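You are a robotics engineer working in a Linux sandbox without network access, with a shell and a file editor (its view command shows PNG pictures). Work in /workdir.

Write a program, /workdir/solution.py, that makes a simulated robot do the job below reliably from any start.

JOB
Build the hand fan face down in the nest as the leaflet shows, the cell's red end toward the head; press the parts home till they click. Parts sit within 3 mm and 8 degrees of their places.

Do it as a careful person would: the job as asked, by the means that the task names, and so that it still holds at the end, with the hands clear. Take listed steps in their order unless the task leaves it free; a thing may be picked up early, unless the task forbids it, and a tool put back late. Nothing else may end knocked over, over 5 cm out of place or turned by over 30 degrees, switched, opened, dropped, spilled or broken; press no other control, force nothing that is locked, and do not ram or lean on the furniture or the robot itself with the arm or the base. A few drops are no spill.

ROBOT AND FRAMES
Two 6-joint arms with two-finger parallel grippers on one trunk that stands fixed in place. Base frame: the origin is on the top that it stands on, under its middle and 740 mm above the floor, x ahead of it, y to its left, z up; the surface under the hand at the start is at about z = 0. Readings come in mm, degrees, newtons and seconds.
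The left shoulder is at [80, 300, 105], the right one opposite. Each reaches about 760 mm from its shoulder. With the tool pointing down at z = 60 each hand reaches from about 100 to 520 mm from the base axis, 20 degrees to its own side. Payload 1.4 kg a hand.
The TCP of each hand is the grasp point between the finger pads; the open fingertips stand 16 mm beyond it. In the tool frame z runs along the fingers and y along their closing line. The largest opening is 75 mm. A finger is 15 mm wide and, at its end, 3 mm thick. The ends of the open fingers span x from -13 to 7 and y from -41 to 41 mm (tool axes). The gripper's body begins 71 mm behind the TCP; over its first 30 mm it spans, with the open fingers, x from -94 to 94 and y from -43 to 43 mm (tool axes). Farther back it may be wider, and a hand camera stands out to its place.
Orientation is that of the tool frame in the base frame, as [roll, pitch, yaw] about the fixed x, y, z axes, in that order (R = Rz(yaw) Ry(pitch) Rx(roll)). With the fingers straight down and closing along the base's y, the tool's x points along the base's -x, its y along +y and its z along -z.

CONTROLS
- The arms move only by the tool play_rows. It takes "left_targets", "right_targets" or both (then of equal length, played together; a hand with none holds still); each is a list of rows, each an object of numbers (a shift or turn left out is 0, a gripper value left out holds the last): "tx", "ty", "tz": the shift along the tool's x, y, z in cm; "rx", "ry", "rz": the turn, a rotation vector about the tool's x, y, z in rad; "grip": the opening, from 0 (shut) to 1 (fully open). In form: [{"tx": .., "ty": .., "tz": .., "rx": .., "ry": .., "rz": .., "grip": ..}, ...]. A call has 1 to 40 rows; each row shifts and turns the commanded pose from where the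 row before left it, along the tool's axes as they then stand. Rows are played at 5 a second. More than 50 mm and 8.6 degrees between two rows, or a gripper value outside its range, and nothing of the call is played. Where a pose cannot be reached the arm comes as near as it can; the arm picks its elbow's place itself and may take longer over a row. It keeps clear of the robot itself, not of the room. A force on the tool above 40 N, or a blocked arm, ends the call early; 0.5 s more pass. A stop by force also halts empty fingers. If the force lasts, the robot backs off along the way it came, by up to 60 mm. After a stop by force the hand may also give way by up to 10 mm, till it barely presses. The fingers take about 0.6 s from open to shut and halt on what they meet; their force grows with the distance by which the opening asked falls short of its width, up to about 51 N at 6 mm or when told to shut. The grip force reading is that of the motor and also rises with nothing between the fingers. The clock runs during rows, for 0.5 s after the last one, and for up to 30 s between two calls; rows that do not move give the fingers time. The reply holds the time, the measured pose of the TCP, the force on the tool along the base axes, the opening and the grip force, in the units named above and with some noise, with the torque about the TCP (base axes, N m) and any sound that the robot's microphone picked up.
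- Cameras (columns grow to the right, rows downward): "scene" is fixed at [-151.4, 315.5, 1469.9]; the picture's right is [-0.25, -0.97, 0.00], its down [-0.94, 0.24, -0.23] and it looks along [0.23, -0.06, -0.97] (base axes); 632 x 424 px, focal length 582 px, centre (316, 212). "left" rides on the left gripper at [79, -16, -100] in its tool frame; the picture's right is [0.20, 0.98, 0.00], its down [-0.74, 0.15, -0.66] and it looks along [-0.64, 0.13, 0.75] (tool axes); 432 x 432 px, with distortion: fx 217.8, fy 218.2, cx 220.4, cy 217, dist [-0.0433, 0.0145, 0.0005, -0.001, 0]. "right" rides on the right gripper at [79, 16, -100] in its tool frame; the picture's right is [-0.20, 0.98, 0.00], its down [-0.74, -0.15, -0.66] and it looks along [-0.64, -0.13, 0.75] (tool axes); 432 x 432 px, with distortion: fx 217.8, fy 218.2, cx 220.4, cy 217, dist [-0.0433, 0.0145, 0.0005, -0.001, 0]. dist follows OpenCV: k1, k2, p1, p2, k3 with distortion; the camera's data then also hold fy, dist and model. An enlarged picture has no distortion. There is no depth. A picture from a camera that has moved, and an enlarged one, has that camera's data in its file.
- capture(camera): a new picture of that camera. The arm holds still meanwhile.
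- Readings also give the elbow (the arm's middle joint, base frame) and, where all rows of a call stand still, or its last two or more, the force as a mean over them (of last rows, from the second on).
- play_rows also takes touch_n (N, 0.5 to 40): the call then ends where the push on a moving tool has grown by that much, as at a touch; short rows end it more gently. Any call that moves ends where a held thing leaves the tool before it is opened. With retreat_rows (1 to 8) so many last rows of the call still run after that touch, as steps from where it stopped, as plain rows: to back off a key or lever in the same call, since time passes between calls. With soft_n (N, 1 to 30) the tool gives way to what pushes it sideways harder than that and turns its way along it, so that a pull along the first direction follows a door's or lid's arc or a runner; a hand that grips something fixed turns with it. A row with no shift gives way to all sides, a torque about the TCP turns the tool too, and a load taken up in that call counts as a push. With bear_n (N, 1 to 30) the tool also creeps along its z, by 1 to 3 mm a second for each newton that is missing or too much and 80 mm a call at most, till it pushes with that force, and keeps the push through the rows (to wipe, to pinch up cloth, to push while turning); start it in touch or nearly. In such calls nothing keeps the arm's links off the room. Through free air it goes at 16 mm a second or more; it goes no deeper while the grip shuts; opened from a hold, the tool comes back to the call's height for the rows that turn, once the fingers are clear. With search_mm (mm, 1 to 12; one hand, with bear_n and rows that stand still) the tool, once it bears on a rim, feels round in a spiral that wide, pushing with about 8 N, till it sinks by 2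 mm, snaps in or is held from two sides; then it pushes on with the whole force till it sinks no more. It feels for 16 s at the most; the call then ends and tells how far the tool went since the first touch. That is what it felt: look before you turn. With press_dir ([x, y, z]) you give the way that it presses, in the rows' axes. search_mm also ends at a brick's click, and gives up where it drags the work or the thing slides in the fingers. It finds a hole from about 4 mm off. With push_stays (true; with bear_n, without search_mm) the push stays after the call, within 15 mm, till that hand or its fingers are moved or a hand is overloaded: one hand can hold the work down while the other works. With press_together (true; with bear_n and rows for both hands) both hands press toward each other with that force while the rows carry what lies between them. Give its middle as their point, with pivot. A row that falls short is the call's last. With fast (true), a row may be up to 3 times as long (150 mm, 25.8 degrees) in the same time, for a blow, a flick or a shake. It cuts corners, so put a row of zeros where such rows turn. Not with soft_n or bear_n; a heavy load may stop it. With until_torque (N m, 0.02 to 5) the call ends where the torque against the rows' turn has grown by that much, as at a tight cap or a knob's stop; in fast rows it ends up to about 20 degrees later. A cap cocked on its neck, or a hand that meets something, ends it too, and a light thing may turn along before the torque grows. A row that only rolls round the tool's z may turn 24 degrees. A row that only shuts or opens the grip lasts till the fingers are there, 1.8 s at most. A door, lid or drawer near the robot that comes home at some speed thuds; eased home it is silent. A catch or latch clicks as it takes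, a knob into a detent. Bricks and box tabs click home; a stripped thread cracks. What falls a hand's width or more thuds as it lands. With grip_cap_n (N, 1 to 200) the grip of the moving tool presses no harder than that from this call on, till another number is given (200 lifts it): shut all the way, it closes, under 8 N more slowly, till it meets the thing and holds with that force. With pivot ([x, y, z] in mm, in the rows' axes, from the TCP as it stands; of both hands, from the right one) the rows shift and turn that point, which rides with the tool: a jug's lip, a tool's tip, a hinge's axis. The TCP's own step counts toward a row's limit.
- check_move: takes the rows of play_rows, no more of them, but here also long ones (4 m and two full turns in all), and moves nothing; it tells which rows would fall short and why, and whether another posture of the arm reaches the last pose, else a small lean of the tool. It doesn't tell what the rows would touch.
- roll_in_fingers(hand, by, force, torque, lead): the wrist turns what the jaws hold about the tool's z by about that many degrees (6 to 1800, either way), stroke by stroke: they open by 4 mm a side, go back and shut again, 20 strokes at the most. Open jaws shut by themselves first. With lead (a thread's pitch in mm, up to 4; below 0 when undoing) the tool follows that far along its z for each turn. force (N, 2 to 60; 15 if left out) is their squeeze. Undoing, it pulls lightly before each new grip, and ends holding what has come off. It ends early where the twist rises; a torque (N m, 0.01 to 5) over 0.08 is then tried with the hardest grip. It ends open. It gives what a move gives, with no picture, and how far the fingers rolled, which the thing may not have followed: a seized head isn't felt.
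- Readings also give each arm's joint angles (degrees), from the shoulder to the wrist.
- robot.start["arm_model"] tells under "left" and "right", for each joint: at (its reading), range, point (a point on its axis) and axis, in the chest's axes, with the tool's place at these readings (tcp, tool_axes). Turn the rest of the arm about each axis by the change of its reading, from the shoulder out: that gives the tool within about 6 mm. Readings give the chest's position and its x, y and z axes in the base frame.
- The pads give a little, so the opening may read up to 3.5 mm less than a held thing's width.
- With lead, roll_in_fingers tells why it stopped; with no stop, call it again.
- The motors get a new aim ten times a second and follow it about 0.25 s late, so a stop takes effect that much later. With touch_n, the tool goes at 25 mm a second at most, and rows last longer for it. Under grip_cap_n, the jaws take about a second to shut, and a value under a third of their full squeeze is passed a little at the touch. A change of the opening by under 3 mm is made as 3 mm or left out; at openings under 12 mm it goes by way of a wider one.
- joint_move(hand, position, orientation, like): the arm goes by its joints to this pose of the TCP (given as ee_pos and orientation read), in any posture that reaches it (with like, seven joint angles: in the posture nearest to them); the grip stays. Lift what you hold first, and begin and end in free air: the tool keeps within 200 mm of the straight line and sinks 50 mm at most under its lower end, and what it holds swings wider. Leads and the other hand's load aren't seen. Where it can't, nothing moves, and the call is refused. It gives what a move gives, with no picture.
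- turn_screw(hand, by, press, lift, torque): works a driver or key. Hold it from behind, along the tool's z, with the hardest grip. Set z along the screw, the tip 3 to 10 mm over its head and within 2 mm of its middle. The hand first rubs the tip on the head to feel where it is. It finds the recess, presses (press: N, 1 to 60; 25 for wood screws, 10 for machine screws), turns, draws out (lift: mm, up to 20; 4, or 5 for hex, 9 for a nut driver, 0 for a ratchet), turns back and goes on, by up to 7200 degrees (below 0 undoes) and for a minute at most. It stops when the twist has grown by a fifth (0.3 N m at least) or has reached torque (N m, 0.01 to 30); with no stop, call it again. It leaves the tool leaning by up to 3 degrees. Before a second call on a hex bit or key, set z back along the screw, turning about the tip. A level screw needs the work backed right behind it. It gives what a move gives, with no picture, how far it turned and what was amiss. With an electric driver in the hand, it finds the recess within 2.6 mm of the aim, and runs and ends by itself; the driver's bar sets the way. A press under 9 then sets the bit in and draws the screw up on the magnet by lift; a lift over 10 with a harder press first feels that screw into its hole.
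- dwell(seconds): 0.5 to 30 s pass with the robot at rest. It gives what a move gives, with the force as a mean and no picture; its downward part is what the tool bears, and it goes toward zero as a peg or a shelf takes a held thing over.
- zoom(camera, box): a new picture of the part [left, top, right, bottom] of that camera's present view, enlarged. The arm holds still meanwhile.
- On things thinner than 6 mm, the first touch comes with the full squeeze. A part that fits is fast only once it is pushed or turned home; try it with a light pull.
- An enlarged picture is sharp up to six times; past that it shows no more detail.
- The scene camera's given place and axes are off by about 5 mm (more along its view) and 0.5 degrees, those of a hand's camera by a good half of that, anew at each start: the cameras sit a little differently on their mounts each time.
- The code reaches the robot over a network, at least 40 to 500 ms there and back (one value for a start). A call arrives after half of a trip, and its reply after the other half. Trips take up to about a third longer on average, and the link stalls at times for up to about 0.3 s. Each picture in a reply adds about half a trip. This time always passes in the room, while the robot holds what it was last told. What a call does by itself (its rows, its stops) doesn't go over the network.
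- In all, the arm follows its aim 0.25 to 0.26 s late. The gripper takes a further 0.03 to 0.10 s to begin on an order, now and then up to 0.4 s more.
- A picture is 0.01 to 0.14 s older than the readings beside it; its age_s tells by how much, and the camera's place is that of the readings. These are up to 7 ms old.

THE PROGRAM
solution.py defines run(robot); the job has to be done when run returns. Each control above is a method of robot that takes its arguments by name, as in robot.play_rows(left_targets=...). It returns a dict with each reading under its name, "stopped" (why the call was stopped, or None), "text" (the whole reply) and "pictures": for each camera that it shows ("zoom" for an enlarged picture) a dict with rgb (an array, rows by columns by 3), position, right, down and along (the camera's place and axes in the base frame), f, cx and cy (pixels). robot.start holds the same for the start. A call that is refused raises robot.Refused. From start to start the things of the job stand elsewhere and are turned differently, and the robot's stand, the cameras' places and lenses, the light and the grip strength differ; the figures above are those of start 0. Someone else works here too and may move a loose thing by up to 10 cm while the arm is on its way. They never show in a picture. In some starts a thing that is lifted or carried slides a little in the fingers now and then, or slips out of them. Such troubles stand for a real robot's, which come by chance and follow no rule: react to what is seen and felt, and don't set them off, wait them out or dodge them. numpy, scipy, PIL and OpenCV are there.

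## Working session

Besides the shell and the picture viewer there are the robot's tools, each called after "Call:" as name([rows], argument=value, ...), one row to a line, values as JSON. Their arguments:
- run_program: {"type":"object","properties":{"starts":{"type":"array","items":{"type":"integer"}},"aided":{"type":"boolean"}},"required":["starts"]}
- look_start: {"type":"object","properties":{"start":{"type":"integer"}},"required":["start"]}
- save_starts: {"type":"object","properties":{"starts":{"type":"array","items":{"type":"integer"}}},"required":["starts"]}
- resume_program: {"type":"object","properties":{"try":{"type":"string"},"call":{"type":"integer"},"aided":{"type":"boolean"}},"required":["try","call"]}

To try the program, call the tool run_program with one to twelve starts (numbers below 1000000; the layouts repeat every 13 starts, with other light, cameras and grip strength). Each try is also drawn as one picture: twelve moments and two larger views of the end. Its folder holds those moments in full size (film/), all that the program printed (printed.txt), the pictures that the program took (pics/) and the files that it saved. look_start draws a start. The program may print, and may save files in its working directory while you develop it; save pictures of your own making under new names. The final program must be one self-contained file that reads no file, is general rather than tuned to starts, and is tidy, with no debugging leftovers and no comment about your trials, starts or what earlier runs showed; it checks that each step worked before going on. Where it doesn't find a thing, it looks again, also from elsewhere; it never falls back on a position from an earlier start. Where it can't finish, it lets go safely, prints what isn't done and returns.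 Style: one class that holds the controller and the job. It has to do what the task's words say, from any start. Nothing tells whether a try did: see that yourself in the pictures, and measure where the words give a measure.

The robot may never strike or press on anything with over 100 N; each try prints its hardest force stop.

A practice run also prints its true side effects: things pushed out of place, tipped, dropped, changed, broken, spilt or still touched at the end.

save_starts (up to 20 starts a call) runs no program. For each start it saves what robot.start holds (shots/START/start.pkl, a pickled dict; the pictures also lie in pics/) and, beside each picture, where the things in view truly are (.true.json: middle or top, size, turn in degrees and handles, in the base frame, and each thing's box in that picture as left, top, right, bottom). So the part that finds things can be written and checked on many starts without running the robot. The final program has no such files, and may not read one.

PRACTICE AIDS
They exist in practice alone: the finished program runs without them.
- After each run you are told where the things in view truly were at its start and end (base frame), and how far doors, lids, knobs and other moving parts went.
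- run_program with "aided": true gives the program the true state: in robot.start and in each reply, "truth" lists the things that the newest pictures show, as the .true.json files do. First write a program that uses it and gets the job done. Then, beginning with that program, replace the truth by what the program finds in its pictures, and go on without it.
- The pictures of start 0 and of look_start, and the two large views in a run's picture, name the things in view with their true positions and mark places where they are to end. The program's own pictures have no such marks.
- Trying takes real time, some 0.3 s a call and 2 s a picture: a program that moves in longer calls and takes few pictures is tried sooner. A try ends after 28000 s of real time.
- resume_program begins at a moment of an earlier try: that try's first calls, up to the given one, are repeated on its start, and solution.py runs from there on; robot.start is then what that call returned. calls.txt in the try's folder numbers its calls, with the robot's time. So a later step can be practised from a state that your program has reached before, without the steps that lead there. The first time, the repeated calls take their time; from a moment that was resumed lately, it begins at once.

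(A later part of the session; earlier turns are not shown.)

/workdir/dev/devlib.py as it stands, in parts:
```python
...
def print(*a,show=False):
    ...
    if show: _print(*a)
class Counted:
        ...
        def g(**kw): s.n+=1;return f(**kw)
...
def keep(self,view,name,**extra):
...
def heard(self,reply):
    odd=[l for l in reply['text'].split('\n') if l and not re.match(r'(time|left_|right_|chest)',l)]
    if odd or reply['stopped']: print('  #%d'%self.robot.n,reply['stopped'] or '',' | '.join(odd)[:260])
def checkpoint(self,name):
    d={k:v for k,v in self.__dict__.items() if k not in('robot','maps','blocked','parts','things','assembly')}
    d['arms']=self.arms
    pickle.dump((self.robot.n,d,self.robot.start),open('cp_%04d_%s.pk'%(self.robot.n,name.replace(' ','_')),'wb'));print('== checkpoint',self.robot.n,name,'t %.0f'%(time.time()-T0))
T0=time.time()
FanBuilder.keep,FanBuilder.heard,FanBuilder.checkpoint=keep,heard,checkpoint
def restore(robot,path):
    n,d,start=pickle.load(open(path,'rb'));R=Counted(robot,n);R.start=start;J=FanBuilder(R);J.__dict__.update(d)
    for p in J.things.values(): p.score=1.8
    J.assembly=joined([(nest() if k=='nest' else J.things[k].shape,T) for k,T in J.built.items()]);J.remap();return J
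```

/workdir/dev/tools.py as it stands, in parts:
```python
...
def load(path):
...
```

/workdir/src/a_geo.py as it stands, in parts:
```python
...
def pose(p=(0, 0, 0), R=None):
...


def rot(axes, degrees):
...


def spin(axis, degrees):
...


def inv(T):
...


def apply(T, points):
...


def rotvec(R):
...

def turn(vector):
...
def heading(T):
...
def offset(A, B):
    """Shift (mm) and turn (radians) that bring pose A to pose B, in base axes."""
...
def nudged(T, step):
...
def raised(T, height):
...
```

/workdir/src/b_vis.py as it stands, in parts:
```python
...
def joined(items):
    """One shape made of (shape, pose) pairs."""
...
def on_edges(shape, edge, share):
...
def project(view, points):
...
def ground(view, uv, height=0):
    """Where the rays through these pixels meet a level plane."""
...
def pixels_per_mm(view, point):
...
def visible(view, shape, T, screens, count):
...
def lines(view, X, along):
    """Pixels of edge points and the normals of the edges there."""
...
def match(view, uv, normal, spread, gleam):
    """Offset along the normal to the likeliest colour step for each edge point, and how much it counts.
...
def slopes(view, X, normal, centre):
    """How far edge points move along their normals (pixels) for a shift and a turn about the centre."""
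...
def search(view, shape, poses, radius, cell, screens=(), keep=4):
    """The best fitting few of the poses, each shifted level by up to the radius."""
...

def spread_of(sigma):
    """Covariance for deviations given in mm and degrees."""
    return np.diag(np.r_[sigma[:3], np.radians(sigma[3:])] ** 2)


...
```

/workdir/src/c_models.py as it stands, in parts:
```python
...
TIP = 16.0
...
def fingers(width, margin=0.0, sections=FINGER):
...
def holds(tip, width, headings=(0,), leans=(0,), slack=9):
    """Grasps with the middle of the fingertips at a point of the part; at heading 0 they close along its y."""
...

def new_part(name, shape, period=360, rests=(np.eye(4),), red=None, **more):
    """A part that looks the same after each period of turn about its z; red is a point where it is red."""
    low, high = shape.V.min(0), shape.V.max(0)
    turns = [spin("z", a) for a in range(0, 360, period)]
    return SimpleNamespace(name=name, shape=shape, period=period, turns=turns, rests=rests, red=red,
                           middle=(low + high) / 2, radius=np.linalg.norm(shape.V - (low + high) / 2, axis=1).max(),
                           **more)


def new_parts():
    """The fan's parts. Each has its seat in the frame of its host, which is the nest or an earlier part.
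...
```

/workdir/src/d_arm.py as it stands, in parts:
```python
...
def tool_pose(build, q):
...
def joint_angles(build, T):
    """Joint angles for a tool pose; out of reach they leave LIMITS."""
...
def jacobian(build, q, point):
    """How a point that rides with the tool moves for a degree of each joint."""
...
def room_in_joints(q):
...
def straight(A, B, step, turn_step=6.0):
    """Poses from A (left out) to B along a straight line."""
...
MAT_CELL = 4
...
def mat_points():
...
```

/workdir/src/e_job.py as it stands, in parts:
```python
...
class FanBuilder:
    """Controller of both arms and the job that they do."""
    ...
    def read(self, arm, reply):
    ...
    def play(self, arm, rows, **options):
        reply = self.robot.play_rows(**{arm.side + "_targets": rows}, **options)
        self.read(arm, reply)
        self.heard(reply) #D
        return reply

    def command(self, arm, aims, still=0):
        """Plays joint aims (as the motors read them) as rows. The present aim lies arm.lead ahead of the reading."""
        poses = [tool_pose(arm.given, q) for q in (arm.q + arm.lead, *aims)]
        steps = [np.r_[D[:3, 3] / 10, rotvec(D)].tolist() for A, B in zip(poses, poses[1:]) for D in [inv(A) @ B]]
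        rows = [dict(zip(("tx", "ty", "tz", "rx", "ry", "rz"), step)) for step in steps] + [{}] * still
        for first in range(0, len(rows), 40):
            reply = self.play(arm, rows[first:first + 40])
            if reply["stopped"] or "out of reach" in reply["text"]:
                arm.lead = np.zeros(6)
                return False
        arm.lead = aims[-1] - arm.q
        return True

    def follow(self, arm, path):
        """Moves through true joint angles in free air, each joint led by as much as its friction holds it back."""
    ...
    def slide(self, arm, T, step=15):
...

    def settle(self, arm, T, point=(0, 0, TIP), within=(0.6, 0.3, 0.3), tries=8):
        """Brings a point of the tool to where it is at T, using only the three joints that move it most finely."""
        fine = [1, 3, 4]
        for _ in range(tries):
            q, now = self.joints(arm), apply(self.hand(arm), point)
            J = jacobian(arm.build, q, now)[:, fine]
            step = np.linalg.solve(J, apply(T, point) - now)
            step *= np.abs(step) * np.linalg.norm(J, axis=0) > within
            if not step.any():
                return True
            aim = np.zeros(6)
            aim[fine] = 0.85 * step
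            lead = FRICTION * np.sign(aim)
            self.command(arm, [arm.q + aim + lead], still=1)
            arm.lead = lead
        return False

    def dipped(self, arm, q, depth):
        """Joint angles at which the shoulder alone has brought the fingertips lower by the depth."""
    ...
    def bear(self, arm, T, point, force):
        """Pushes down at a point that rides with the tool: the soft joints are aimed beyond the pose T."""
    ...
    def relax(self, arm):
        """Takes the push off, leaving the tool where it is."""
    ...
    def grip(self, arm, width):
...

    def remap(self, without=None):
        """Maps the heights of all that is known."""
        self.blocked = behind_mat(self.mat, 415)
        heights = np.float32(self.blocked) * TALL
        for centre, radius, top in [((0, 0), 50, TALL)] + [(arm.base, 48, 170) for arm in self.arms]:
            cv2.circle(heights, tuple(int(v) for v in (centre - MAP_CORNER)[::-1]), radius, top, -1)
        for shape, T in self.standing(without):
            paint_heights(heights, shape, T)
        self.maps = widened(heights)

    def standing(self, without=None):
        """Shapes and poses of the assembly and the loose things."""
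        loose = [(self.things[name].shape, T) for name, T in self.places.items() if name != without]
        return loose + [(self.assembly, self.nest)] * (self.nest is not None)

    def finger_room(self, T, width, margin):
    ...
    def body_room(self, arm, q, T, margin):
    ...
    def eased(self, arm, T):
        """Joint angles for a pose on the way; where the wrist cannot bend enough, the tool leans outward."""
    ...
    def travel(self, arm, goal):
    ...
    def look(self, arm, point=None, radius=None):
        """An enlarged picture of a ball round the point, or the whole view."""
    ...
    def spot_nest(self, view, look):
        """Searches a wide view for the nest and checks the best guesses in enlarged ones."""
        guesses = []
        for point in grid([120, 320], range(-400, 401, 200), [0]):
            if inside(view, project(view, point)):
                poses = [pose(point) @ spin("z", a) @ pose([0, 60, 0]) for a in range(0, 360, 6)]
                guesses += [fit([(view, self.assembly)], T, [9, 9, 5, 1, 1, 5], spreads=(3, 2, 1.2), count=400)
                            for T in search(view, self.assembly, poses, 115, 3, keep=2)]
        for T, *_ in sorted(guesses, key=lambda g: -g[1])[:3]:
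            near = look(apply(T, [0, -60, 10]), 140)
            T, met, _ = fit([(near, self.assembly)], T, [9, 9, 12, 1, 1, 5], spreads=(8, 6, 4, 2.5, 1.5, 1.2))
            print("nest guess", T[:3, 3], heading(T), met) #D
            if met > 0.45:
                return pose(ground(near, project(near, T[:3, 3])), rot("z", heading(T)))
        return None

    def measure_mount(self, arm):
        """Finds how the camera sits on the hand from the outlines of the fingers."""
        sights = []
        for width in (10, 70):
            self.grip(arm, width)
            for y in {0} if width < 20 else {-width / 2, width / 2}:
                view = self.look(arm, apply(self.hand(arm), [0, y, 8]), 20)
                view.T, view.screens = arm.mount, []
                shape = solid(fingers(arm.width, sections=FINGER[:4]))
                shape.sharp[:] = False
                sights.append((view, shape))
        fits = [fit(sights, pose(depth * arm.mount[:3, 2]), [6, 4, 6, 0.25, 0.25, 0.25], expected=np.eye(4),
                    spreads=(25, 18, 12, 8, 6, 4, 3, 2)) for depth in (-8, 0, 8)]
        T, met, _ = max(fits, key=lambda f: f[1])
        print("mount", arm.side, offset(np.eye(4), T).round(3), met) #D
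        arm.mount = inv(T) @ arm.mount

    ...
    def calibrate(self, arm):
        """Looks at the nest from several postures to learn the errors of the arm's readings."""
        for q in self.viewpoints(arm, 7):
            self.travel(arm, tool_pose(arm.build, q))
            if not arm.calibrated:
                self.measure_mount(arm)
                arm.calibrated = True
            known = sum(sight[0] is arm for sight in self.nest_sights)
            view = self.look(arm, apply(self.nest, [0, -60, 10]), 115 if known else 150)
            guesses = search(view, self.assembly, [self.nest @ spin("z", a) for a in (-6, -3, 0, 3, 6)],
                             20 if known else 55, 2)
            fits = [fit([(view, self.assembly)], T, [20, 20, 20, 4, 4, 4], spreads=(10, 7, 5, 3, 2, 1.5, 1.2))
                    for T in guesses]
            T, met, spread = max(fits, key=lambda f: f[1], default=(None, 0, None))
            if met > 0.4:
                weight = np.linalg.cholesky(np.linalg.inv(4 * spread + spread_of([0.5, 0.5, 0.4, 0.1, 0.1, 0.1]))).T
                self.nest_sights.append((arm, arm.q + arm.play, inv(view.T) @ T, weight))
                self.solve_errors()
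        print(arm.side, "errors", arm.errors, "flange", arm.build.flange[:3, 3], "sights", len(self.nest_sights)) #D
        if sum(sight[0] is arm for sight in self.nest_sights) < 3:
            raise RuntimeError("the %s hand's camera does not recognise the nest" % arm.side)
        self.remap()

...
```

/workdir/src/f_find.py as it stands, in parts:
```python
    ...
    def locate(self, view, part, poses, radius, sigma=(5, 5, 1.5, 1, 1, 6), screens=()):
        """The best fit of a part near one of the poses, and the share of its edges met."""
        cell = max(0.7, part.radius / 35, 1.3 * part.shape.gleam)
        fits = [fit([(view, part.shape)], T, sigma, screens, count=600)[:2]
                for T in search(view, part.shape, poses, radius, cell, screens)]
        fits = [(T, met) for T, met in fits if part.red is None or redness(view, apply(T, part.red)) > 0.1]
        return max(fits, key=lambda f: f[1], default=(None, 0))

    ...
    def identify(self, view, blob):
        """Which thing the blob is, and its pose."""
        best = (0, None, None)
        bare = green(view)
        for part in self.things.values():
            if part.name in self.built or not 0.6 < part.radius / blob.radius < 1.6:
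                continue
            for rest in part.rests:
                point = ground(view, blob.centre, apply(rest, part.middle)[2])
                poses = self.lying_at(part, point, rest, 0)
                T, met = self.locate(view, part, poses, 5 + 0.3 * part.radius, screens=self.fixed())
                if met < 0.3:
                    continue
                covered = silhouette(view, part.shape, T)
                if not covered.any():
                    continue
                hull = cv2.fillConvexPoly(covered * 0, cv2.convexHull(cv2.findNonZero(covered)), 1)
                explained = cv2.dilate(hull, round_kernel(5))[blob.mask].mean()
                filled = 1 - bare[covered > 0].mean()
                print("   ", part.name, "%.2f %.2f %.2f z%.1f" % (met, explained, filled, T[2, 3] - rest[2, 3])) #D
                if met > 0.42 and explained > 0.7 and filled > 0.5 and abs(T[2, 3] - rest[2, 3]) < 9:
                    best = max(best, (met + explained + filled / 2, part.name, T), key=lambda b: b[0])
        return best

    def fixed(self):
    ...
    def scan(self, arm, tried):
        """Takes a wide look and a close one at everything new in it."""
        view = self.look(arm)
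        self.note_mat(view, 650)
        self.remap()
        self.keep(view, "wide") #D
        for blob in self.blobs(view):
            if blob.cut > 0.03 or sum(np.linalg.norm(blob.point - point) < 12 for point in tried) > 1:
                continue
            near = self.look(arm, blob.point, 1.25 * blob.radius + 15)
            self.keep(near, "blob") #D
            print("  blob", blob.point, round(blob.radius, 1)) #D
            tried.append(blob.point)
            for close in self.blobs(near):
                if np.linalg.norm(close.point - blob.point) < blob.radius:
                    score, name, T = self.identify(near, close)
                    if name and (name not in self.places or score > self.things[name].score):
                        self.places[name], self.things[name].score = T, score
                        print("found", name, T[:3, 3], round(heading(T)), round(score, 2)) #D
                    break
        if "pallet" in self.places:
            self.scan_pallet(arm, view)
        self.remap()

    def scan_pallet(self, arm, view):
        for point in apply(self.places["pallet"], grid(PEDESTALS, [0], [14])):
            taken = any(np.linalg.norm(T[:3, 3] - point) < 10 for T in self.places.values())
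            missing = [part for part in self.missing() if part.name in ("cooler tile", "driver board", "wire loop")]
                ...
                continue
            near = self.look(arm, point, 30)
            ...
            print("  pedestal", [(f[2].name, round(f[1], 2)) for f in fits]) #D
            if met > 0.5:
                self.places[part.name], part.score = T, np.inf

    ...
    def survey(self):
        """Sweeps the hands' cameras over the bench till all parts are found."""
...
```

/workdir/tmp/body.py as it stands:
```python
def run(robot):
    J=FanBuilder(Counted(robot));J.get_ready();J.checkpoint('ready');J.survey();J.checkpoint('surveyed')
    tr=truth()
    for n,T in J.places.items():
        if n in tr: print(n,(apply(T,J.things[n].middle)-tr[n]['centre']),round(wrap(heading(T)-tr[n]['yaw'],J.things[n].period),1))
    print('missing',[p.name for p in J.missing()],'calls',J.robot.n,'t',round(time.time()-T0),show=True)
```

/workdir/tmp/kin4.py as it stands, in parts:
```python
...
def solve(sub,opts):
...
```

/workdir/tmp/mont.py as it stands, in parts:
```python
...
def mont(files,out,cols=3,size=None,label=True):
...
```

```bash
cd /workdir; python3 - <<'E'
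import re
s=open('src/b_vis.py').read()
i=s.index('def spread_of')
s=s[:i]+'''def spread_of(sigma, axes=np.eye(4)):
    """Covariance for deviations given in mm and degrees along and about the axes of a pose."""
    R = np.kron(np.eye(2), axes[:3, :3])
    return R @ np.diag(np.r_[sigma[:3], np.radians(sigma[3:])] ** 2) @ R.T


def fit(sights, T, sigma, reach, screens=(), expected=None, count=700):
    """Pose that lays each (view, shape) pair's edges on its picture, from up to reach (mm) off.

    It is held to the expected pose by sigma. Edges may all lie a trifle wide or narrow, so size alone does not
    settle the distance. Gives the pose, the share of the edges that were met, and the covariance."""
    expected = T if expected is None else expected
    firm = np.linalg.inv(spread_of(sigma) if np.ndim(sigma) == 1 else sigma)
    view, shape = sights[0]
    widest = max(reach * pixels_per_mm(view, apply(T, shape.V.mean(0))), 2)
    for spread in np.geomspace(widest, 1.2, 2 + int(np.log(widest / 1.2) / 0.5)):
        marks = [(view, shape, *on_edges(shape, *visible(view, shape, T, screens, count))) for view, shape in sights]
        marks = [m for m in marks if len(m[2]) > 5]
        if not marks:
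            return T, 0.0, np.linalg.inv(firm)
        for _ in range(3):
            H, b, met = np.pad(firm, (0, 1)), np.append(firm @ offset(T, expected), 0), []
            H[6, 6] = (0.04 + 0.2 * sights[0][1].gleam) ** -2
            for view, shape, X, along in marks:
                X = apply(T, X)
                uv, normal = lines(view, X, along @ T[:3, :3].T)
                away, weight = match(view, uv, normal, spread, shape.gleam * pixels_per_mm(view, T[:3, 3]))
                J, arms = slopes(view, X, normal, T[:3, 3]), X - X.mean(0)
                J = np.c_[J, (J[:, :3] * arms).sum(1) / np.linalg.norm(arms, axis=1).mean()]
                met.append(weight)
                weight = weight / (spread ** 2 + 2 * away ** 2) * 250 / count
                H += J.T @ (J * weight[:, None])
                b += J.T @ (away * weight)
            T = nudged(T, np.linalg.solve(H, b)[:6])
    met = np.concatenate(met)
    return T, met.sum() / (len(met) + 10), np.linalg.inv(H)[:6, :6]
'''
open('src/b_vis.py','w').write(s)

s=open('src/e_job.py').read()
s=s.replace("[9, 9, 5, 1, 1, 5], spreads=(3, 2, 1.2), count=400)","[9, 9, 5, 1, 1, 5], 5, count=400)").replace("[9, 9, 12, 1, 1, 5], spreads=(8, 6, 4, 2.5, 1.5, 1.2))","[9, 9, 12, 1, 1, 5], 5)")
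s=s.replace('''[6, 4, 6, 0.25, 0.25, 0.25], expected=np.eye(4),
                    spreads=(25, 18, 12, 8, 6, 4, 3, 2)) for depth in (-8, 0, 8)]''','''[6, 4, 6, 0.25, 0.25, 0.25], 2.5, expected=np.eye(4))
                for depth in (-8, 0, 8)]''')
s=s.replace('''[20, 20, 20, 4, 4, 4], spreads=(10, 7, 5, 3, 2, 1.5, 1.2))
                    for T in guesses]''','''[20, 20, 20, 4, 4, 4], 5) for T in guesses]''').replace("inv(4 * spread +","inv(1.5 * spread +")
s=s.replace('''        poses = [tool_pose(arm.given, q) for q in (arm.q + arm.lead, *aims)]
''','''        poses = [tool_pose(arm.given, arm.q + arm.lead)]
        for q in aims:
            poses += straight(poses[-1], tool_pose(arm.given, q), 45, 8.3)
''')
s=s.replace('''    def settle(self, arm, T, point=(0, 0, TIP), within=(0.6, 0.3, 0.3), tries=8):
        """Brings a point of the tool to where it is at T, using only the three joints that move it most finely."""
        fine = [1, 3, 4]
        for _ in range(tries):
            q, now = self.joints(arm), apply(self.hand(arm), point)
            J = jacobian(arm.build, q, now)[:, fine]
            step = np.linalg.solve(J, apply(T, point) - now)
            step *= np.abs(step) * np.linalg.norm(J, axis=0) > within
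''','''    def settle(self, arm, T, point=(0, 0, TIP), within=(0.6, 0.3, 0.3, 0.5), tries=8):
        """Brings a point of the tool to where it is at T, using only the joints that move it most finely.

        within: how far off it may stay (mm) for the shoulder and two wrist joints, and (degrees) for the roll."""
        fine = [1, 3, 4, 5]
        for _ in range(tries):
            q, hand = self.joints(arm), self.hand(arm)
            J = jacobian(arm.build, q, apply(hand, point))[:, fine]
            roll = np.degrees(rotvec(inv(hand) @ T)[2])
            roll *= abs(roll) > within[3]
            step = np.linalg.solve(J[:, :3], apply(T, point) - apply(hand, point) - roll * J[:, 3])
            step = np.append(step * (np.abs(step) * np.linalg.norm(J[:, :3], axis=0) > within[:3]), roll)
            print("      settle", apply(T, point) - apply(hand, point), step) #D
''')
s=s.replace('''        loose = [(self.things[name].shape, T) for name, T in self.places.items() if name != without]
        return loose + [(self.assembly, self.nest)] * (self.nest is not None)''','''        loose = [(self.things[name].shape, T) for name, T in self.places.items() if name not in without]
        return loose + [(self.assembly, self.nest)] * (self.nest is not None and "nest" not in without)''').replace("without=None","without=()")
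s=s.replace("self.heard(reply) #D","self.heard(reply) #D\n        self.sounds += reply[\"text\"]")
open('src/e_job.py','w').write(s)

s=open('src/f_find.py').read()
s=s.replace("T, sigma, screens, count=600)[:2]","T, sigma, 1.2 * cell, screens, count=600)[:2]").replace("filled > 0.5","filled > 0.3").replace("< 1.6:","< 2:")
open('src/f_find.py','w').write(s)
s=open('dev/devlib.py').read()
s=s.replace("(time|left_|right_|chest)","(time|left_|right_|chest|\\w+ joints allow)")
open('dev/devlib.py','w').write(s)
s=open('src/c_models.py').read()
s=s.replace('''def new_part(name, shape, period=360, rests=(np.eye(4),), red=None, **more):''','''def leaning(grasp, lean):
    """The grasp with the hand leaning further about its closing line, and a little higher for it."""
    T = pose([0, 0, 3.5 * abs(np.sin(np.radians(lean)))]) @ grasp.pose @ pose([0, 0, TIP]) @ spin("y", lean)
    return SimpleNamespace(**{**vars(grasp), "pose": T @ pose([0, 0, -TIP]), "lean": abs(lean)})


def new_part(name, shape, period=360, rests=(np.eye(4),), red=None, **more):''')
open('src/c_models.py','w').write(s)
E
cat > src/g_plan.py <<'E'

    # ------------------------------------------------------------ choosing hand and grasp

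    def comfort(self, arm, T, opening):
        """How much room the arm has at a pose: 0 where it cannot be taken, 1 where there is plenty."""
        q = joint_angles(arm.build, T)
        joints = min(room_in_joints(q), room_in_joints(self.eased(arm, raised(T, 45))))
        if joints < 2.5:
            return 0
        body = next((share for margin, share in ((21, 1), (12, 0.8), (6, 0.4))
                     if self.body_room(arm, q, T, margin) > 6), 0)
        tips = body and next((share for margin, share in ((6, 1), (3, 0.9), (1, 0.5))
                              if self.finger_room(T, opening, margin) > 1), 0)
        return body * tips * min(1, 0.6 + joints / 25) * (1 - abs(q[5]) / 900)

    def best_turn(self, arm, part, T, grasp, opening):
        """The most comfortable of the poses that look the same as T, for this grasp."""
        turns = part.turns if T[2, 2] > 0.9 else [np.eye(4)]
        return max(((self.comfort(arm, T @ S @ grasp.pose, opening), T @ S) for S in turns), key=lambda o: o[0])

    def seat_of(self, part):
        return self.built[part.host] @ pose(part.seat)

    def puts(self, part):
        """Hands and grasps that can bring the part to its seat, with their comfort and the seat's turn."""
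        self.remap(without=(part.name, "nest"))
        options = [(arm, grasp, *self.best_turn(arm, part, self.nest @ self.seat_of(part), grasp, grasp.width + 5))
                   for arm in self.arms for grasp in part.grasps]
        self.remap(without=(part.name,))
        return [(arm, grasp, ease * (1 - grasp.lean / 60), seat) for arm, grasp, ease, seat in options if ease]

    def direct(self, part, T, puts):
        """The best way from the pose T straight into the seat."""
        options = [SimpleNamespace(ease=ease * pick, arm=arm, grasp=grasp, start=start, seat=inv(self.nest) @ seat)
                   for arm, grasp, ease, seat in puts if T[2, 2] > 0.9
                   for pick, start in [self.best_turn(arm, part, T, grasp, grasp.opening)] if pick]
        return max(options, key=lambda o: o.ease, default=None)

    def side_grasps(self, part, leans):
        """Grasps across a part that lies on its side, leaning toward its top."""
        lying, middle = part.rests[1], apply(part.rests[1], [0, 0, 6])
        grasps = [grasp for a, way in ((90, 1), (270, -1))
                  for grasp in holds(middle - [0, 0, 2], part.grasps[0].width, (a,), way * np.array(leans))]
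        for grasp in grasps:
            grasp.pose = inv(lying) @ grasp.pose
        return grasps

    def free_spots(self, part):
        """Bare places on the mat for a part, the handiest first."""
        bare = ndimage.binary_closing(self.mat, iterations=8) & (self.maps[0][::MAT_CELL, ::MAT_CELL] == 0)
        room = ndimage.distance_transform_edt(bare)[::5, ::5] * MAT_CELL - part.radius
        points = mat_points()[::5, ::5]
        merit = np.minimum(room, 50) * 4 - np.abs(np.linalg.norm(points[..., :2] - self.arms[0].base, axis=-1) - 270)
        merit -= 0.2 * np.linalg.norm(points - self.places[part.name][:3, 3], axis=-1)
        return points[room > 12][np.argsort(-merit[room > 12])]

    def relay(self, part, puts):
        """The best way to a spot on the mat from which the part gets on: upright, or in reach of a good grasp."""
        T, upright = self.places[part.name], part.rests[0]
        if T[2, 2] > 0.9:
            ways = [([leaning(g, lean) for g in part.grasps if not g.lean for lean in (0, 15, -15, 28, -28)], upright,
                     upright)]
        else:
            ways = [(self.side_grasps(part, [31]), spin("x", 26), upright),
                    (self.side_grasps(part, [0, 15, -15, 30, -30]), part.rests[1], part.rests[1])]
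        for grasps, held, rest in ways:
            picks = [SimpleNamespace(ease=ease * (1 - grasp.lean / 90), arm=arm, grasp=grasp, start=start, seat=None)
                     for arm in self.arms for grasp in grasps
                     for ease, start in [self.best_turn(arm, part, T, grasp, grasp.opening)] if ease]
            for way in sorted(picks, key=lambda o: -o.ease)[:6]:
                if self.choose_spot(part, way, held, rest, puts):
                    return way
        return None

    def choose_spot(self, part, way, held, rest, puts):
        """Adds to a way the pose in which the part is let go and the one in which it comes to rest."""
        options = []
        for spot in self.free_spots(part):
            if len(options) > 25:
                break
            for a in range(0, 360, 30):
                place = pose(spot) @ spin("z", a) @ pose([*-apply(rest, part.middle)[:2], 0])
                low = raised(place @ held, -apply(held, part.shape.V)[:, 2].min())
                ease = self.comfort(way.arm, low @ way.grasp.pose, way.grasp.opening)
                if ease > 0.5 and rest[2, 2] > 0.9:
                    onward = self.direct(part, place @ rest, puts)
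                    options += [(ease * onward.ease, low, place @ rest)] if onward else []
                elif ease > 0.5:
                    onward = max(self.comfort(self.arms[0], place @ rest @ grasp.pose, grasp.opening)
                                 for grasp in self.side_grasps(part, [31]))
                    options += [(ease * onward, low, place @ rest)] if onward else []
        if options:
            _, way.low, way.rest = max(options, key=lambda o: o[0])
        return bool(options)

    def plan(self, part):
        puts = self.puts(part)
        way = self.direct(part, self.places[part.name], puts) or self.relay(part, puts)
        self.remap()
        if way is None:
            raise RuntimeError("no grasp reaches the " + part.name)
        return way
E
cat > src/h_move.py <<'E'

    # ------------------------------------------------------------ taking and setting down

    def sight(self, arm, part):
        """The pose of a loose part in a close look, if it still lies about where it was."""
        T = self.places[part.name]
        view = self.look(arm, apply(T, part.middle), part.radius + 14)
        self.keep(view, "sight " + part.name) #D
        poses = [pose(T[:3, 3], rot("z", a) @ T[:3, :3]) for a in (-4, 0, 4)]
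        for P in poses:
            P[2, 3] = part.level
        seen, met = self.locate(view, part, poses, 12, (4, 4, 0.8, 0.5, 0.5, 4), self.fixed())
        print("  sight", None if seen is None else offset(T, seen) * [1, 1, 1, 57, 57, 57], seen is not None and seen[2, 3] - part.level, met) #D
        return seen if met > 0.45 else None

    def regard(self, arm, view, sigma):
        """Updates the pose of the held part from a picture; tells whether the part was seen."""
        part, hand = arm.load.part, self.hand(arm)
        expected, spread = hand @ arm.load.pose, spread_of(sigma, hand)
        guesses = [expected] + search(view, part.shape, [expected], 4, max(0.5, 1.3 * part.shape.gleam), keep=2)
        fits = [fit([(view, part.shape)], T, spread, 0.6, expected=expected) for T in guesses]
        T, met, _ = max(fits, key=lambda f: f[1])
        print("  in hand", offset(arm.load.pose, inv(hand) @ T) * [1, 1, 1, 57, 57, 57], np.array([f[1] for f in fits])) #D
        if met > 0.35:
            arm.load.pose = inv(hand) @ T
        return met > 0.35

    def look_at_load(self, arm, more=8):
        part = arm.load.part
        return self.look(arm, apply(self.hand(arm) @ arm.load.pose, part.middle), part.radius + more)

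    def pick(self, part, way):
        """Takes the part; tells whether it is in the fingers."""
        arm, grasp = way.arm, way.grasp
        self.places[part.name] = T = way.start
        depth = apply(T, part.shape.V)[:, 2].max() - apply(T @ grasp.pose, [0, 0, TIP])[2] + grasp.lean / 9
        self.grip(arm, grasp.opening)
        self.travel(arm, raised(T @ grasp.pose, depth + 18))
        seen = self.sight(arm, part)
        if seen is None:
            del self.places[part.name]
            return False
        self.places[part.name], goal = seen, seen @ grasp.pose
        self.slide(arm, raised(goal, depth + 3))
        self.settle(arm, raised(goal, depth + 3), within=(2, 0.7, 0.7, 1.5), tries=3)
        self.slide(arm, raised(goal, 1), 6)
        self.settle(arm, goal, within=(0.35, 0.6, 0.6, 2), tries=5)
        before = self.hand(arm)
        self.grip(arm, 0)
        print("  grip", arm.width, grasp.width, "off", offset(goal, before)[:3], offset(goal, self.hand(arm))[:3]) #D
        if not -5 < arm.width - grasp.width < 3:
            self.grip(arm, grasp.opening)
            self.slide(arm, raised(goal, depth + 18))
            return False
        held = inv(before) @ seen
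        held[1, 3] = inv(grasp.pose)[1, 3]
        arm.load = SimpleNamespace(part=part, grasp=grasp, pose=held)
        del self.places[part.name]
        self.remap()
        self.slide(arm, raised(self.hand(arm), 22), 8)
        view = self.look_at_load(arm)
        self.keep(view, "held " + part.name) #D
        self.regard(arm, view, (0.6, 0.3, 0.5, 1, 2, 2))
        return True

    def let_go(self, arm, width, rise):
        self.grip(arm, min(width, 75))
        arm.load = None
        self.slide(arm, raised(self.hand(arm), rise), 8)

    def set_down(self, part, way):
        arm = way.arm
        goal = way.low @ inv(arm.load.pose)
        self.travel(arm, raised(goal, 15))
        self.slide(arm, raised(goal, 1.5), 5)
        self.follow(arm, [self.dipped(arm, self.joints(arm), self.hand(arm)[2, 3] - goal[2, 3] + 0.8)])
        self.relax(arm)
        self.let_go(arm, way.grasp.opening + 4, 30)
        self.places[part.name], part.level = way.rest, way.rest[2, 3]
        self.remap()

    # ------------------------------------------------------------ fitting parts in

    def nest_in(self, view, screens):
        """The nest's pose as this picture shows it, which takes out what is left of the arm's errors."""
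        middle = pose(apply(inv(self.nest), ground(view, view.size / 2, 30)))
        shape = joined([(self.assembly, inv(middle))])
        expected = self.nest @ middle
        guesses = [expected] + search(view, shape, [expected], 5, 0.7, screens, keep=1)
        fits = [fit([(view, shape)], T, [1.5, 1.5, 1, 0.25, 0.25, 0.4], 1, screens, expected, 2500) for T in guesses]
        T, met, _ = max(fits, key=lambda f: f[1])
        print("  nest", offset(expected, T) * [1, 1, 1, 57, 57, 57], np.array([f[1] for f in fits])) #D
        return T @ inv(middle)

    def insert(self, part, way):
        """Brings the held part into its seat, as deep as the fingers can go, and lets go."""
        arm = way.arm

        def above(height):
            return raised(nest @ way.seat, height) @ inv(arm.load.pose)

        def gap():
            return (inv(way.seat) @ inv(nest) @ self.hand(arm) @ arm.load.pose)[:3, 3]

        nest = self.nest
        self.travel(arm, above(part.entry + 9))
        view = self.look_at_load(arm, 28)
        self.keep(view, "hover " + part.name) #D
        self.regard(arm, view, (0.15, 0.1, 0.15, 0.3, 0.5, 0.5))
        nest = self.nest_in(view, [(part.shape, self.hand(arm) @ arm.load.pose)])
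        self.drawn(view, [(self.assembly, nest), (part.shape, self.hand(arm) @ arm.load.pose)], "hover " + part.name) #D
        point = arm.load.pose[:3, 3]
        start = tool_pose(arm.build, self.dipped(arm, joint_angles(arm.build, above(part.entry - 0.5)), -2.5))
        self.slide(arm, start, 5)
        self.settle(arm, start, point)
        print("  start", gap()) #D
        self.follow(arm, [self.dipped(arm, self.joints(arm), gap()[2] - max(part.entry - 2.5, part.short))])
        print("  dipped", gap()) #D
        if part.entry - part.short > 3.5:
            self.slide(arm, above(part.short), 3)
            print("  slid", gap()) #D
        if not part.short:
            for force in (4, 10, 18, 26):
                self.bear(arm, above(0), point, force)
                print("  bear", force, gap(), arm.force) #D
        self.relax(arm)
        print("  relaxed", gap(), arm.width) #D
        self.let_go(arm, way.grasp.width + 4, 22)

    def inspect(self, arm, part, seat):
        """The pose, in the nest's frame, of a part that should be in its seat."""
        view = self.look(arm, apply(self.nest @ seat, part.middle), part.radius + 25)
        nest = self.nest_in(view, [(part.shape, self.nest @ seat)])
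        expected, screens = nest @ seat, [(self.assembly, nest)]
        fits = [fit([(view, part.shape)], raised(expected, height), [0.4, 0.4, 3, 2, 2, 2], 1, screens, expected)
                for height in (0, 2, 4)]
        T, met, _ = max(fits, key=lambda f: f[1])
        self.keep(view, "placed " + part.name) #D
        self.drawn(view, [(self.assembly, nest), (part.shape, T)], "placed " + part.name) #D
        print("  placed", offset(seat, inv(nest) @ T) * [1, 1, 1, 57, 57, 57], np.array([f[1] for f in fits])) #D
        return inv(nest) @ T

    def push(self, arm, part, seat, holds_):
        """Presses a part home with the fingertips."""
        self.remap(without=("nest",))
        _, T, hold = max(((*self.best_turn(arm, part, self.nest @ seat, hold, hold.width), hold) for hold in holds_),
                         key=lambda o: o[0])
        self.remap()
        goal = T @ hold.pose
        self.grip(arm, hold.width)
        self.travel(arm, raised(goal, 16))
        nest = self.nest_in(self.look(arm, apply(goal, [0, 0, TIP]), 50), [(part.shape, T)])
        goal = nest @ inv(self.nest) @ goal
        self.slide(arm, raised(goal, 6), 5)
        self.settle(arm, raised(goal, 6), within=(1, 0.5, 0.5, 2))
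        self.slide(arm, raised(goal, -0.5), 3)
        for force in (4, 10, 18, 26):
            self.bear(arm, goal, (0, 0, TIP), force)
            print("  push", force, offset(goal, self.hand(arm))[:3], arm.force) #D
        self.relax(arm)
        self.slide(arm, raised(self.hand(arm), 22), 8)

    def build_in(self, part):
        for _ in range(6):
            if part.name not in self.places:
                self.survey()
            way = self.plan(part)
            print("plan", part.name, way.arm.side, "direct" if way.seat is not None else "relay", round(way.ease, 2), way.grasp.lean) #D
            if not self.pick(part, way):
                continue
            if way.seat is None:
                self.set_down(part, way)
                continue
            self.checkpoint("holding " + part.name, way) #D
            self.insert(part, way)
            T = self.inspect(way.arm, part, way.seat)
            if part.short or len(part.presses) > 1 or part.name == "frame":
                for holds_ in part.presses:
                    self.push(way.arm, part, way.seat, holds_)
                T = self.inspect(way.arm, part, way.seat)
            self.built[part.name] = pose(T[:3, 3], rot("z", heading(T) if part.period == 360 else heading(T)))
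            self.assembly = joined([(self.assembly, np.eye(4)), (part.shape, self.built[part.name])])
            self.remap()
            return
        raise RuntimeError("could not take the " + part.name)
E
python3 - <<'E'
s=open('/workdir/src/f_find.py').read()
s=s.replace('''self.places[name], self.things[name].score = T, score
''','''self.places[name], self.things[name].score = T, score
                        self.things[name].level = min(self.things[name].rests, key=lambda r: abs(r[2, 2] - T[2, 2]))[2, 3]
''').replace("self.places[part.name], part.score = T, np.inf","self.places[part.name], part.score, part.level = T, np.inf, 14").replace("if met > 0.5:","if met > 0.46:")
open('/workdir/src/f_find.py','w').write(s)
s=open('/workdir/dev/devlib.py').read()
s=s.replace("def checkpoint(self,name):","def checkpoint(self,name,way=None):").replace("d['arms']=self.arms","d['way']=way;d['notes']={n:{k:v for k,v in vars(p).items() if k in('score','level')} for n,p in self.things.items()}")
s=s.replace("for p in J.things.values(): p.score=1.8","for n,p in J.things.items(): vars(p).update(J.notes[n])\n    for A in J.arms:\n        if A.load: A.load.part=J.things[A.load.part.name]")
s=s.replace("T0=time.time()","""def drawn(self,view,items,name):
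    im=cv2.resize(view.rgb[...,::-1],None,fx=1.5,fy=1.5,interpolation=cv2.INTER_CUBIC)
    for k,(sh,T) in enumerate(items):
        e,s=visible(view,sh,T,[i for i in items if i[0] is not sh],[1500,400][k>0])
        for p in (project(view,apply(T,on_edges(sh,e,s)[0]))+.5)*1.5-.5: cv2.circle(im,tuple(np.int32(p*16)),12,[(0,255,255),(0,0,255)][k>0],-1,cv2.LINE_AA,4)
    os.makedirs('ov',exist_ok=True);cv2.imwrite('ov/%04d_%s.jpg'%(self.robot.n,name.replace(' ','_')),im)
FanBuilder.drawn=drawn
T0=time.time()""")
open('/workdir/dev/devlib.py','w').write(s)
E
./mk tmp/body.py
```

```text
built
```

Call:
run_program(starts=[8])

```text
start 8: the program ran to its end; ended at 130 s after 89 calls; force stops 0; side effects: none; picture: runs/019_start8/film.png
truly, at the start (base frame, mm): front housing middle [97.0, 91.0, 13.0], turned -4.0 degrees; ceramic cooler tile middle [245.0, 384.0, 16.0], turned -100.0 degrees; round grille middle [255.0, -115.0, 6.0], turned 69.0 degrees; copper heat sink middle [421.0, 420.0, 5.0], turned -37.0 degrees; small motor middle [368.0, 389.0, 8.0], turned -45.0 degrees; bare frame middle [357.0, 277.0, 9.0], turned -161.0 degrees; driver board middle [237.0, 335.0, 19.0], turned -100.0 degrees; cell clamp middle [155.0, 180.0, 6.0], turned 83.0 degrees; wire loop middle [227.0, 286.0, 16.0], turned -100.0 degrees; open back shell middle [296.0, 45.0, 17.0], turned -25.0 degrees; trim ring middle [345.0, -123.0, 5.0], turned -17.0 degrees; parts pallet middle [237.0, 335.0, 8.0], turned -100.0 degrees; hand fan leaflet middle [573.0, 178.0, 133.0], turned -90.0 degrees; carton of trim rings middle [599.0, -345.0, 55.0], turned -88.0 degrees; carton of rotors middle [593.0, -155.0, 85.0], turned -89.0 degrees; carton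 of back shells middle [599.0, 505.0, 70.0], turned -91.0 degrees
truly, at the end (base frame, mm): front housing middle [97.0, 91.0, 13.0], turned -4.0 degrees; round grille middle [255.0, -115.0, 6.0], turned 69.0 degrees; copper heat sink middle [421.0, 420.0, 5.0], turned -37.0 degrees; small motor middle [368.0, 389.0, 8.0], turned -45.0 degrees; bare frame middle [357.0, 277.0, 9.0], turned -161.0 degrees; banded cell middle [137.0, 369.0, 9.0], turned -79.0 degrees; cell clamp middle [155.0, 180.0, 6.0], turned 83.0 degrees; open back shell middle [296.0, 45.0, 17.0], turned -25.0 degrees; trim ring middle [345.0, -123.0, 5.0], turned -17.0 degrees; parts pallet middle [237.0, 335.0, 8.0], turned -100.0 degrees; hand fan leaflet middle [573.0, 178.0, 133.0], turned -90.0 degrees
missing [] calls 89 t 190
```

```bash
cd /workdir; grep -v '^    ' runs/019_start8/log.txt | cut -c1-200 | grep -v blob
```

```text
nest guess [334.99 180.18   4.67] -90.21 0.74
mount left [-0.94  0.13 -2.64 -0.   -0.   -0.01] 0.56
left errors [-0.02  0.16 -0.15 -0.14  1.6  -0.03] flange [ 0.01 -0.09 -2.59] sights 7
mount right [-1.01 -0.04 -1.56  0.    0.    0.  ] 0.51
right errors [-0.48  0.34  0.23  1.29  0.07 -1.42] flange [ 0.19  0.04 -2.38] sights 14
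== checkpoint 45 ready t 98
found cell clamp [154.19 177.24  -2.98] 82 2.15
found pallet [235.73 332.28  -0.72] 80 1.97
found front housing [94.3  89.75 -0.82] -4 2.09
found grille [ 250.54 -116.4    -0.13] -1 2.16
found heat sink [419.2  414.87  -0.28] 50 1.85
found motor [372.58 391.81   8.27] -46 1.77
  pedestal [('cooler tile', np.float64(0.37)), ('driver board', 0), ('wire loop', np.float64(0.64))]
  pedestal [('cooler tile', np.float64(0.33)), ('driver board', np.float64(0.49))]
  pedestal [('cooler tile', np.float64(0.68))]
found rotor [257.97 458.82   0.1 ] 42 2.16
found cell [135.95 367.96   2.21] -80 2.19
found frame [373.75 224.63   0.2 ] -161 2.2
found back shell [314.53  89.01  14.87] -25 2.14
found trim ring [ 341.29 -125.32    0.55] 0 2.23
== checkpoint 89 surveyed t 190
cell clamp [-0.81 -2.78 -3.28] -0.7
pallet [-1.15 -2.78 -1.72] 0.2
front housing [-2.7  -1.21 -0.82] -0.3
grille [-4.46 -1.38  1.07] 5.3
heat sink [-1.84 -5.1  -0.78] -3.0
motor [-2.81 -4.44  0.31] -0.6
wire loop [-0.97 -2.67  0.  ] 0.0
driver board [-1.59 -2.31 -1.18] -0.2
cooler tile [-0.85 -2.16 -1.11] 0.0
frame [ 0.16 -3.39  0.26] -0.3
back shell [-2.85 -2.43  0.48] 0.3
trim ring [-3.73 -2.29  1.15] 2.1
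missing [] calls 89 t 190
```

```bash
cd /workdir; tail -3 runs/019_start8/calls.txt | cut -c1-150; cat > dev/res.sh <<'E'
#!/bin/sh
# res.sh checkpoint.pk nparts : resume body building the next nparts
cat > /workdir/tmp/body.py <<X
def run(robot):
    J=restore(robot,'$(realpath $1)')
    for part in [p for p in J.parts if p.name not in J.built][:$2]:
        J.build_in(part);J.checkpoint('built '+part.name)
X
/workdir/mk tmp/body.py
E
chmod +x dev/res.sh; dev/res.sh runs/019_start8/cp_0089_surveyed.pk 3
```

```text
87 127.2 s zoom
88 129.8 s play_rows
89 129.9 s zoom
built
```

Call:
resume_program(try="019_start8", call=89)

```text
start 8: the program crashed; ended at 415 s after 221 calls; force stops 0; side effects: none; picture: runs/020_start8/film.png
truly, at the start (base frame, mm): front housing middle [97.0, 91.0, 13.0], turned -4.0 degrees; ceramic cooler tile middle [245.0, 384.0, 16.0], turned -100.0 degrees; round grille middle [255.0, -115.0, 6.0], turned 69.0 degrees; copper heat sink middle [421.0, 420.0, 5.0], turned -37.0 degrees; small motor middle [368.0, 389.0, 8.0], turned -45.0 degrees; bare frame middle [357.0, 277.0, 9.0], turned -161.0 degrees; driver board middle [237.0, 335.0, 19.0], turned -100.0 degrees; cell clamp middle [155.0, 180.0, 6.0], turned 83.0 degrees; wire loop middle [227.0, 286.0, 16.0], turned -100.0 degrees; open back shell middle [296.0, 45.0, 17.0], turned -25.0 degrees; trim ring middle [345.0, -123.0, 5.0], turned -17.0 degrees; parts pallet middle [237.0, 335.0, 8.0], turned -100.0 degrees; hand fan leaflet middle [573.0, 178.0, 133.0], turned -90.0 degrees; carton of trim rings middle [599.0, -345.0, 55.0], turned -88.0 degrees; carton of rotors middle [593.0, -155.0, 85.0], turned -89.0 degrees; carton of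 back shells middle [599.0, 505.0, 70.0], turned -91.0 degrees
truly, at the end (base frame, mm): front housing middle [333.0, 176.0, 23.0], turned -90.0 degrees; ceramic cooler tile middle [333.0, 176.0, 18.0], turned -90.0 degrees; round grille middle [255.0, -115.0, 6.0], turned 69.0 degrees; copper heat sink middle [160.0, 548.0, 5.0], turned -29.0 degrees; small motor middle [368.0, 389.0, 8.0], turned -45.0 degrees; small rotor middle [259.0, 463.0, 8.0], turned -82.0 degrees; bare frame middle [357.0, 277.0, 9.0], turned -161.0 degrees; driver board middle [237.0, 335.0, 19.0], turned -100.0 degrees; banded cell middle [137.0, 369.0, 9.0], turned -79.0 degrees; cell clamp middle [155.0, 180.0, 6.0], turned 83.0 degrees; wire loop middle [227.0, 286.0, 16.0], turned -100.0 degrees; open back shell middle [296.0, 45.0, 17.0], turned -25.0 degrees; trim ring middle [345.0, -123.0, 5.0], turned -17.0 degrees; parts pallet middle [237.0, 335.0, 8.0], turned -100.0 degrees; carton of back shells middle [599.0, 505.0, 70.0], turned -91.0 degrees
Traceback (most recent call last):
  File "solution.py", line 1554, in run
    J.build_in(part);J.checkpoint('built '+part.name)
    ~~~~~~~~~~^^^^^^
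  File "solution.py", line 1503, in build_in
    raise RuntimeError("could not take the " + part.name)
RuntimeError: could not take the heat sink
```

```bash
cd /workdir; ls runs | tail -1; cat runs/020*/log.txt | cut -c1-220
```

```text
020_start8
plan front housing left direct 0.15 15
  sight [-0.66 -1.28  0.88 -0.07  0.15  0.07] 0.06 0.55
      settle [0.75 0.2  0.31] [-0.    0.   -0.26 -0.  ]
      settle [-0.51 -0.18  0.21] [ 0.  0.  0. -0.]
      settle [ 1.32  0.91 -2.81] [ 0.7  -0.21 -0.55 -0.  ]
      settle [-0.56  1.22 -0.76] [ 0.15  0.27 -0.   -0.  ]
      settle [ 0.49 -0.21  1.27] [-0.48  0.   -0.    0.  ]
      settle [-0.68  0.98 -2.38] [ 0.77  0.    0.   -0.  ]
      settle [-0.24  0.15  0.35] [-0.12  0.    0.    0.  ]
  grip 57.8 59 off [-0.29  0.08 -0.01] [ 0.91 -0.02  0.3 ]
  in hand [-0.71  0.22 -0.36 -0.81  0.07 -0.22] [0.49 0.48 0.41]
== checkpoint 103 holding front housing t 140
  in hand [-0.03  0.   -0.   -0.01 -0.03 -0.01] [0.45 0.45 0.46]
  nest [ 0.6   1.08  1.52 -0.02 -0.04  0.14] [0.61 0.61]
      settle [ 0.71 -0.3   0.33] [-0.12 -0.14 -0.   -0.  ]
      settle [0.67 0.48 0.04] [-0.   -0.08 -0.22 -0.  ]
      settle [-0.32  0.43  0.83] [-0.    0.15 -0.   -0.  ]
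      settle [ 1.07  0.47 -0.37] [ 0.   -0.18 -0.27 -0.  ]
      settle [-1.65 -0.34  0.56] [-0.    0.31  0.31 -0.  ]
      settle [-0.07  0.11  0.14] [-0.  0. -0. -0.]
  start [0.45 0.72 8.87]
  dipped [ 0.26 -0.8   4.78]
  slid [-0.22 -0.45  0.62]
  bear 4 [ 1.05  1.13 -1.09] [-0.3  0.2  4.8]
  bear 10 [ 2.28  1.61 -1.99] [ 1.6 -1.2 13.3]
  bear 18 [ 2.72  1.9  -2.98] [-1.4  0.5 18.2]
  bear 26 [ 3.03  2.15 -3.88] [-1.2  0.7 26.4]
  relaxed [ 0.12  0.34 -0.28] 57.8
  nest [ 0.87  0.3   1.68 -0.06 -0.15  0.1 ] [0.56 0.57]
  placed [-0.44  0.44 -0.54 -0.16 -0.17  0.03] [0.48 0.45 0.37]
== checkpoint 121 built front housing t 182
plan cooler tile left direct 0.95 0
  sight [ 0.79  1.16  1.03  0.67 -0.14  0.04] -0.08 0.68
      settle [1.15 0.78 0.55] [-0.   -0.23 -0.    0.  ]
      settle [-0.76  1.85  1.  ] [-0.    0.   -0.64  0.  ]
      settle [0.2  0.59 0.53] [-0. -0. -0.  0.]
      settle [-1.49 -0.33 -0.91] [ 0.33  0.23 -0.    0.  ]
      settle [1.02 0.55 0.74] [-0.26 -0.17 -0.    0.  ]
      settle [-0.71 -0.22 -0.99] [ 0.32  0.   -0.    0.  ]
      settle [0.15 0.14 0.42] [-0.13  0.   -0.    0.  ]
      settle [-0.37  0.22 -0.09] [ 0.  0. -0.  0.]
  grip 18.6 20 off [ 0.43 -0.16  0.09] [0.14 0.24 0.09]
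  in hand [-0.14  0.11 -0.03  0.21 -0.49 -0.13] [0.57 0.57 0.57]
== checkpoint 135 holding cooler tile t 198
  in hand [-0.01  0.01 -0.01 -0.   -0.11 -0.02] [0.65 0.65 0.65]
  nest [ 1.04 -0.09  0.71  0.01 -0.06  0.16] [0.26 0.55]
      settle [-0.86 -0.33  1.38] [-0.23  0.22  0.2  -0.  ]
      settle [-0.12  0.05  0.76] [-0.14  0.07 -0.    0.  ]
      settle [-0.13 -0.07  0.37] [-0.  0.  0.  0.]
  start [ 0.77 -0.2   7.33]
  dipped [0.39 0.16 5.52]
  relaxed [0.39 0.36 5.52] 18.6
  nest [ 1.64  0.63  1.15 -0.04 -0.08  0.06] [0.24 0.54]
  placed [-0.17  0.14 -0.68  0.23  0.02  0.63] [0.71 0.71 0.46]
  nest [ 1.11 -0.35  0.9   0.   -0.13  0.16] [0.27 0.54]
      settle [-1.05  1.74 -2.87] [ 0.58  0.2  -0.38 -0.  ]
      settle [-0.94 -0.1  -1.63] [ 0.35  0.    0.   -0.  ]
      settle [-0.3   0.07  0.19] [-0.  0.  0. -0.]
  push 4 [-0.2   1.08 -0.59] [ 1.7 -1.3 10. ]
  push 10 [-0.19  1.28 -1.1 ] [ 1.5 -0.7 14.5]
  push 18 [-0.5   1.18 -2.01] [ 1.4 -0.1 20.2]
  push 26 [-1.67  1.48 -3.43] [-0.3  0.5 26.6]
  nest [ 0.94 -0.61  0.6  -0.01 -0.11  0.03] [0.5 0.5]
  placed [-0.29  0.04 -0.74  0.62  0.57  0.22] [0.72 0.67 0.5 ]
== checkpoint 159 built cooler tile t 237
plan heat sink left relay 0.61 28
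  sight [1.31 2.31 1.07 0.46 0.29 2.62] 0.79 0.65
      settle [ 0.08 -1.13 -0.56] [0.   0.   0.39 0.  ]
      settle [-0.33 -0.12 -0.68] [ 0.  0. -0.  0.]
      settle [ 0.55  0.06 -0.81] [ 0.21 -0.23  0.    0.  ]
      settle [-0.99 -0.79 -1.14] [ 0.16  0.27  0.   -0.  ]
      settle [1.18 0.89 0.22] [ 0.   -0.41 -0.    0.  ]
      settle [-0.56 -0.27 -0.52] [ 0.  0. -0.  0.]
  grip 19.0 20 off [0.51 0.28 0.49] [0.42 0.48 0.39]
  in hand [ 1.47  0.14  0.12  0.23 -0.45 -0.19] [0.3  0.61 0.38]
plan heat sink left direct 0.97 0
  sight [ 0.13 -1.    1.52  0.71  0.   -0.02] 1.52 0.35
  blob [159.57 548.91   8.  ] 15.5
    heat sink 0.61 1.00 0.89 z0.7
    motor 0.31 0.69 0.90 z0.4
    motor 0.37 0.74 0.95 z0.7
    driver board 0.32 0.95 0.81 z-0.3
found heat sink [159.77 547.1    0.7 ] 60 2.06
plan heat sink left direct 0.97 0
  sight [ 0.45  1.88  0.71  0.49 -0.12 -0.14] 1.4 0.39
  blob [160.32 546.92   8.  ] 15.2
    heat sink 0.62 1.00 0.89 z0.6
    motor 0.34 0.70 0.92 z0.0
    motor 0.40 0.75 0.96 z0.5
    driver board 0.32 0.96 0.82 z-0.4
found heat sink [160.76 547.08   0.56] 60 2.06
  blob [ 24.36 -56.06   8.  ] 13.2
plan heat sink left direct 0.97 0
  sight [-0.19  2.02  0.77  0.59 -0.07 -0.02] 1.34 0.4
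  blob [159.43 547.52   8.  ] 15.1
    heat sink 0.61 1.00 0.88 z0.6
    motor 0.31 0.70 0.91 z0.1
    motor 0.40 0.75 0.96 z0.5
    driver board 0.34 0.95 0.82 z-0.9
found heat sink [159.56 547.31   0.62] 60 2.04
plan heat sink left direct 0.97 0
  sight [ 1.14  1.72  0.73  0.52 -0.09 -0.16] 1.35 0.35
  blob [160.13 548.76   8.  ] 14.9
    heat sink 0.60 1.00 0.88 z0.6
    motor 0.36 0.77 0.99 z-0.3
    driver board 0.31 0.95 0.81 z-0.2
found heat sink [160.25 547.43   0.58] 60 2.04
  blob [ 24.31 -57.93   8.  ] 14.1
plan heat sink left direct 0.97 0
  sight [ 0.19  1.61  0.74  0.41 -0.09 -0.19] 1.32 0.41
```

```bash
cd /workdir; cat > tmp/g2.py <<'E'
exec(open('dev/tools.py').read())
P={p.name:p for p in new_parts()}
out=[cv2.imread(f) for f in sorted(glob.glob('runs/020_start8/ov/*'))[:4]]
sh=P['heat sink'].shape
for f in sorted(glob.glob('runs/020_start8/my/*sight_heat*png'))[:2]+sorted(glob.glob('runs/020_start8/my/*held_heat*png')):
    out.append(cv2.imread(f))
mont(out,'tmp/a.png',4,480)
E
python3 tmp/g2.py; cat tmp/mont.py | head -12
```

```text
import sys,numpy as np,cv2
def mont(files,out,cols=3,size=None,label=True):
    a=[]
    for f in files:
        im=cv2.imread(f) if isinstance(f,str) else f
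        if size: im=cv2.resize(im,(int(im.shape[1]*size/im.shape[0]),size),interpolation=cv2.INTER_CUBIC if size>im.shape[0] else cv2.INTER_AREA)
        if label and isinstance(f,str): cv2.putText(im,f.split('/')[-1][:-4],(3,14),0,.45,(0,255,255),1)
        a.append(im)
    H=max(i.shape[0] for i in a);W=max(i.shape[1] for i in a)
    rows=(len(a)+cols-1)//cols
    o=np.zeros((rows*H,cols*W,3),np.uint8)
    for k,i in enumerate(a): o[k//cols*H:k//cols*H+i.shape[0],k%cols*W:k%cols*W+i.shape[1]]=i
```

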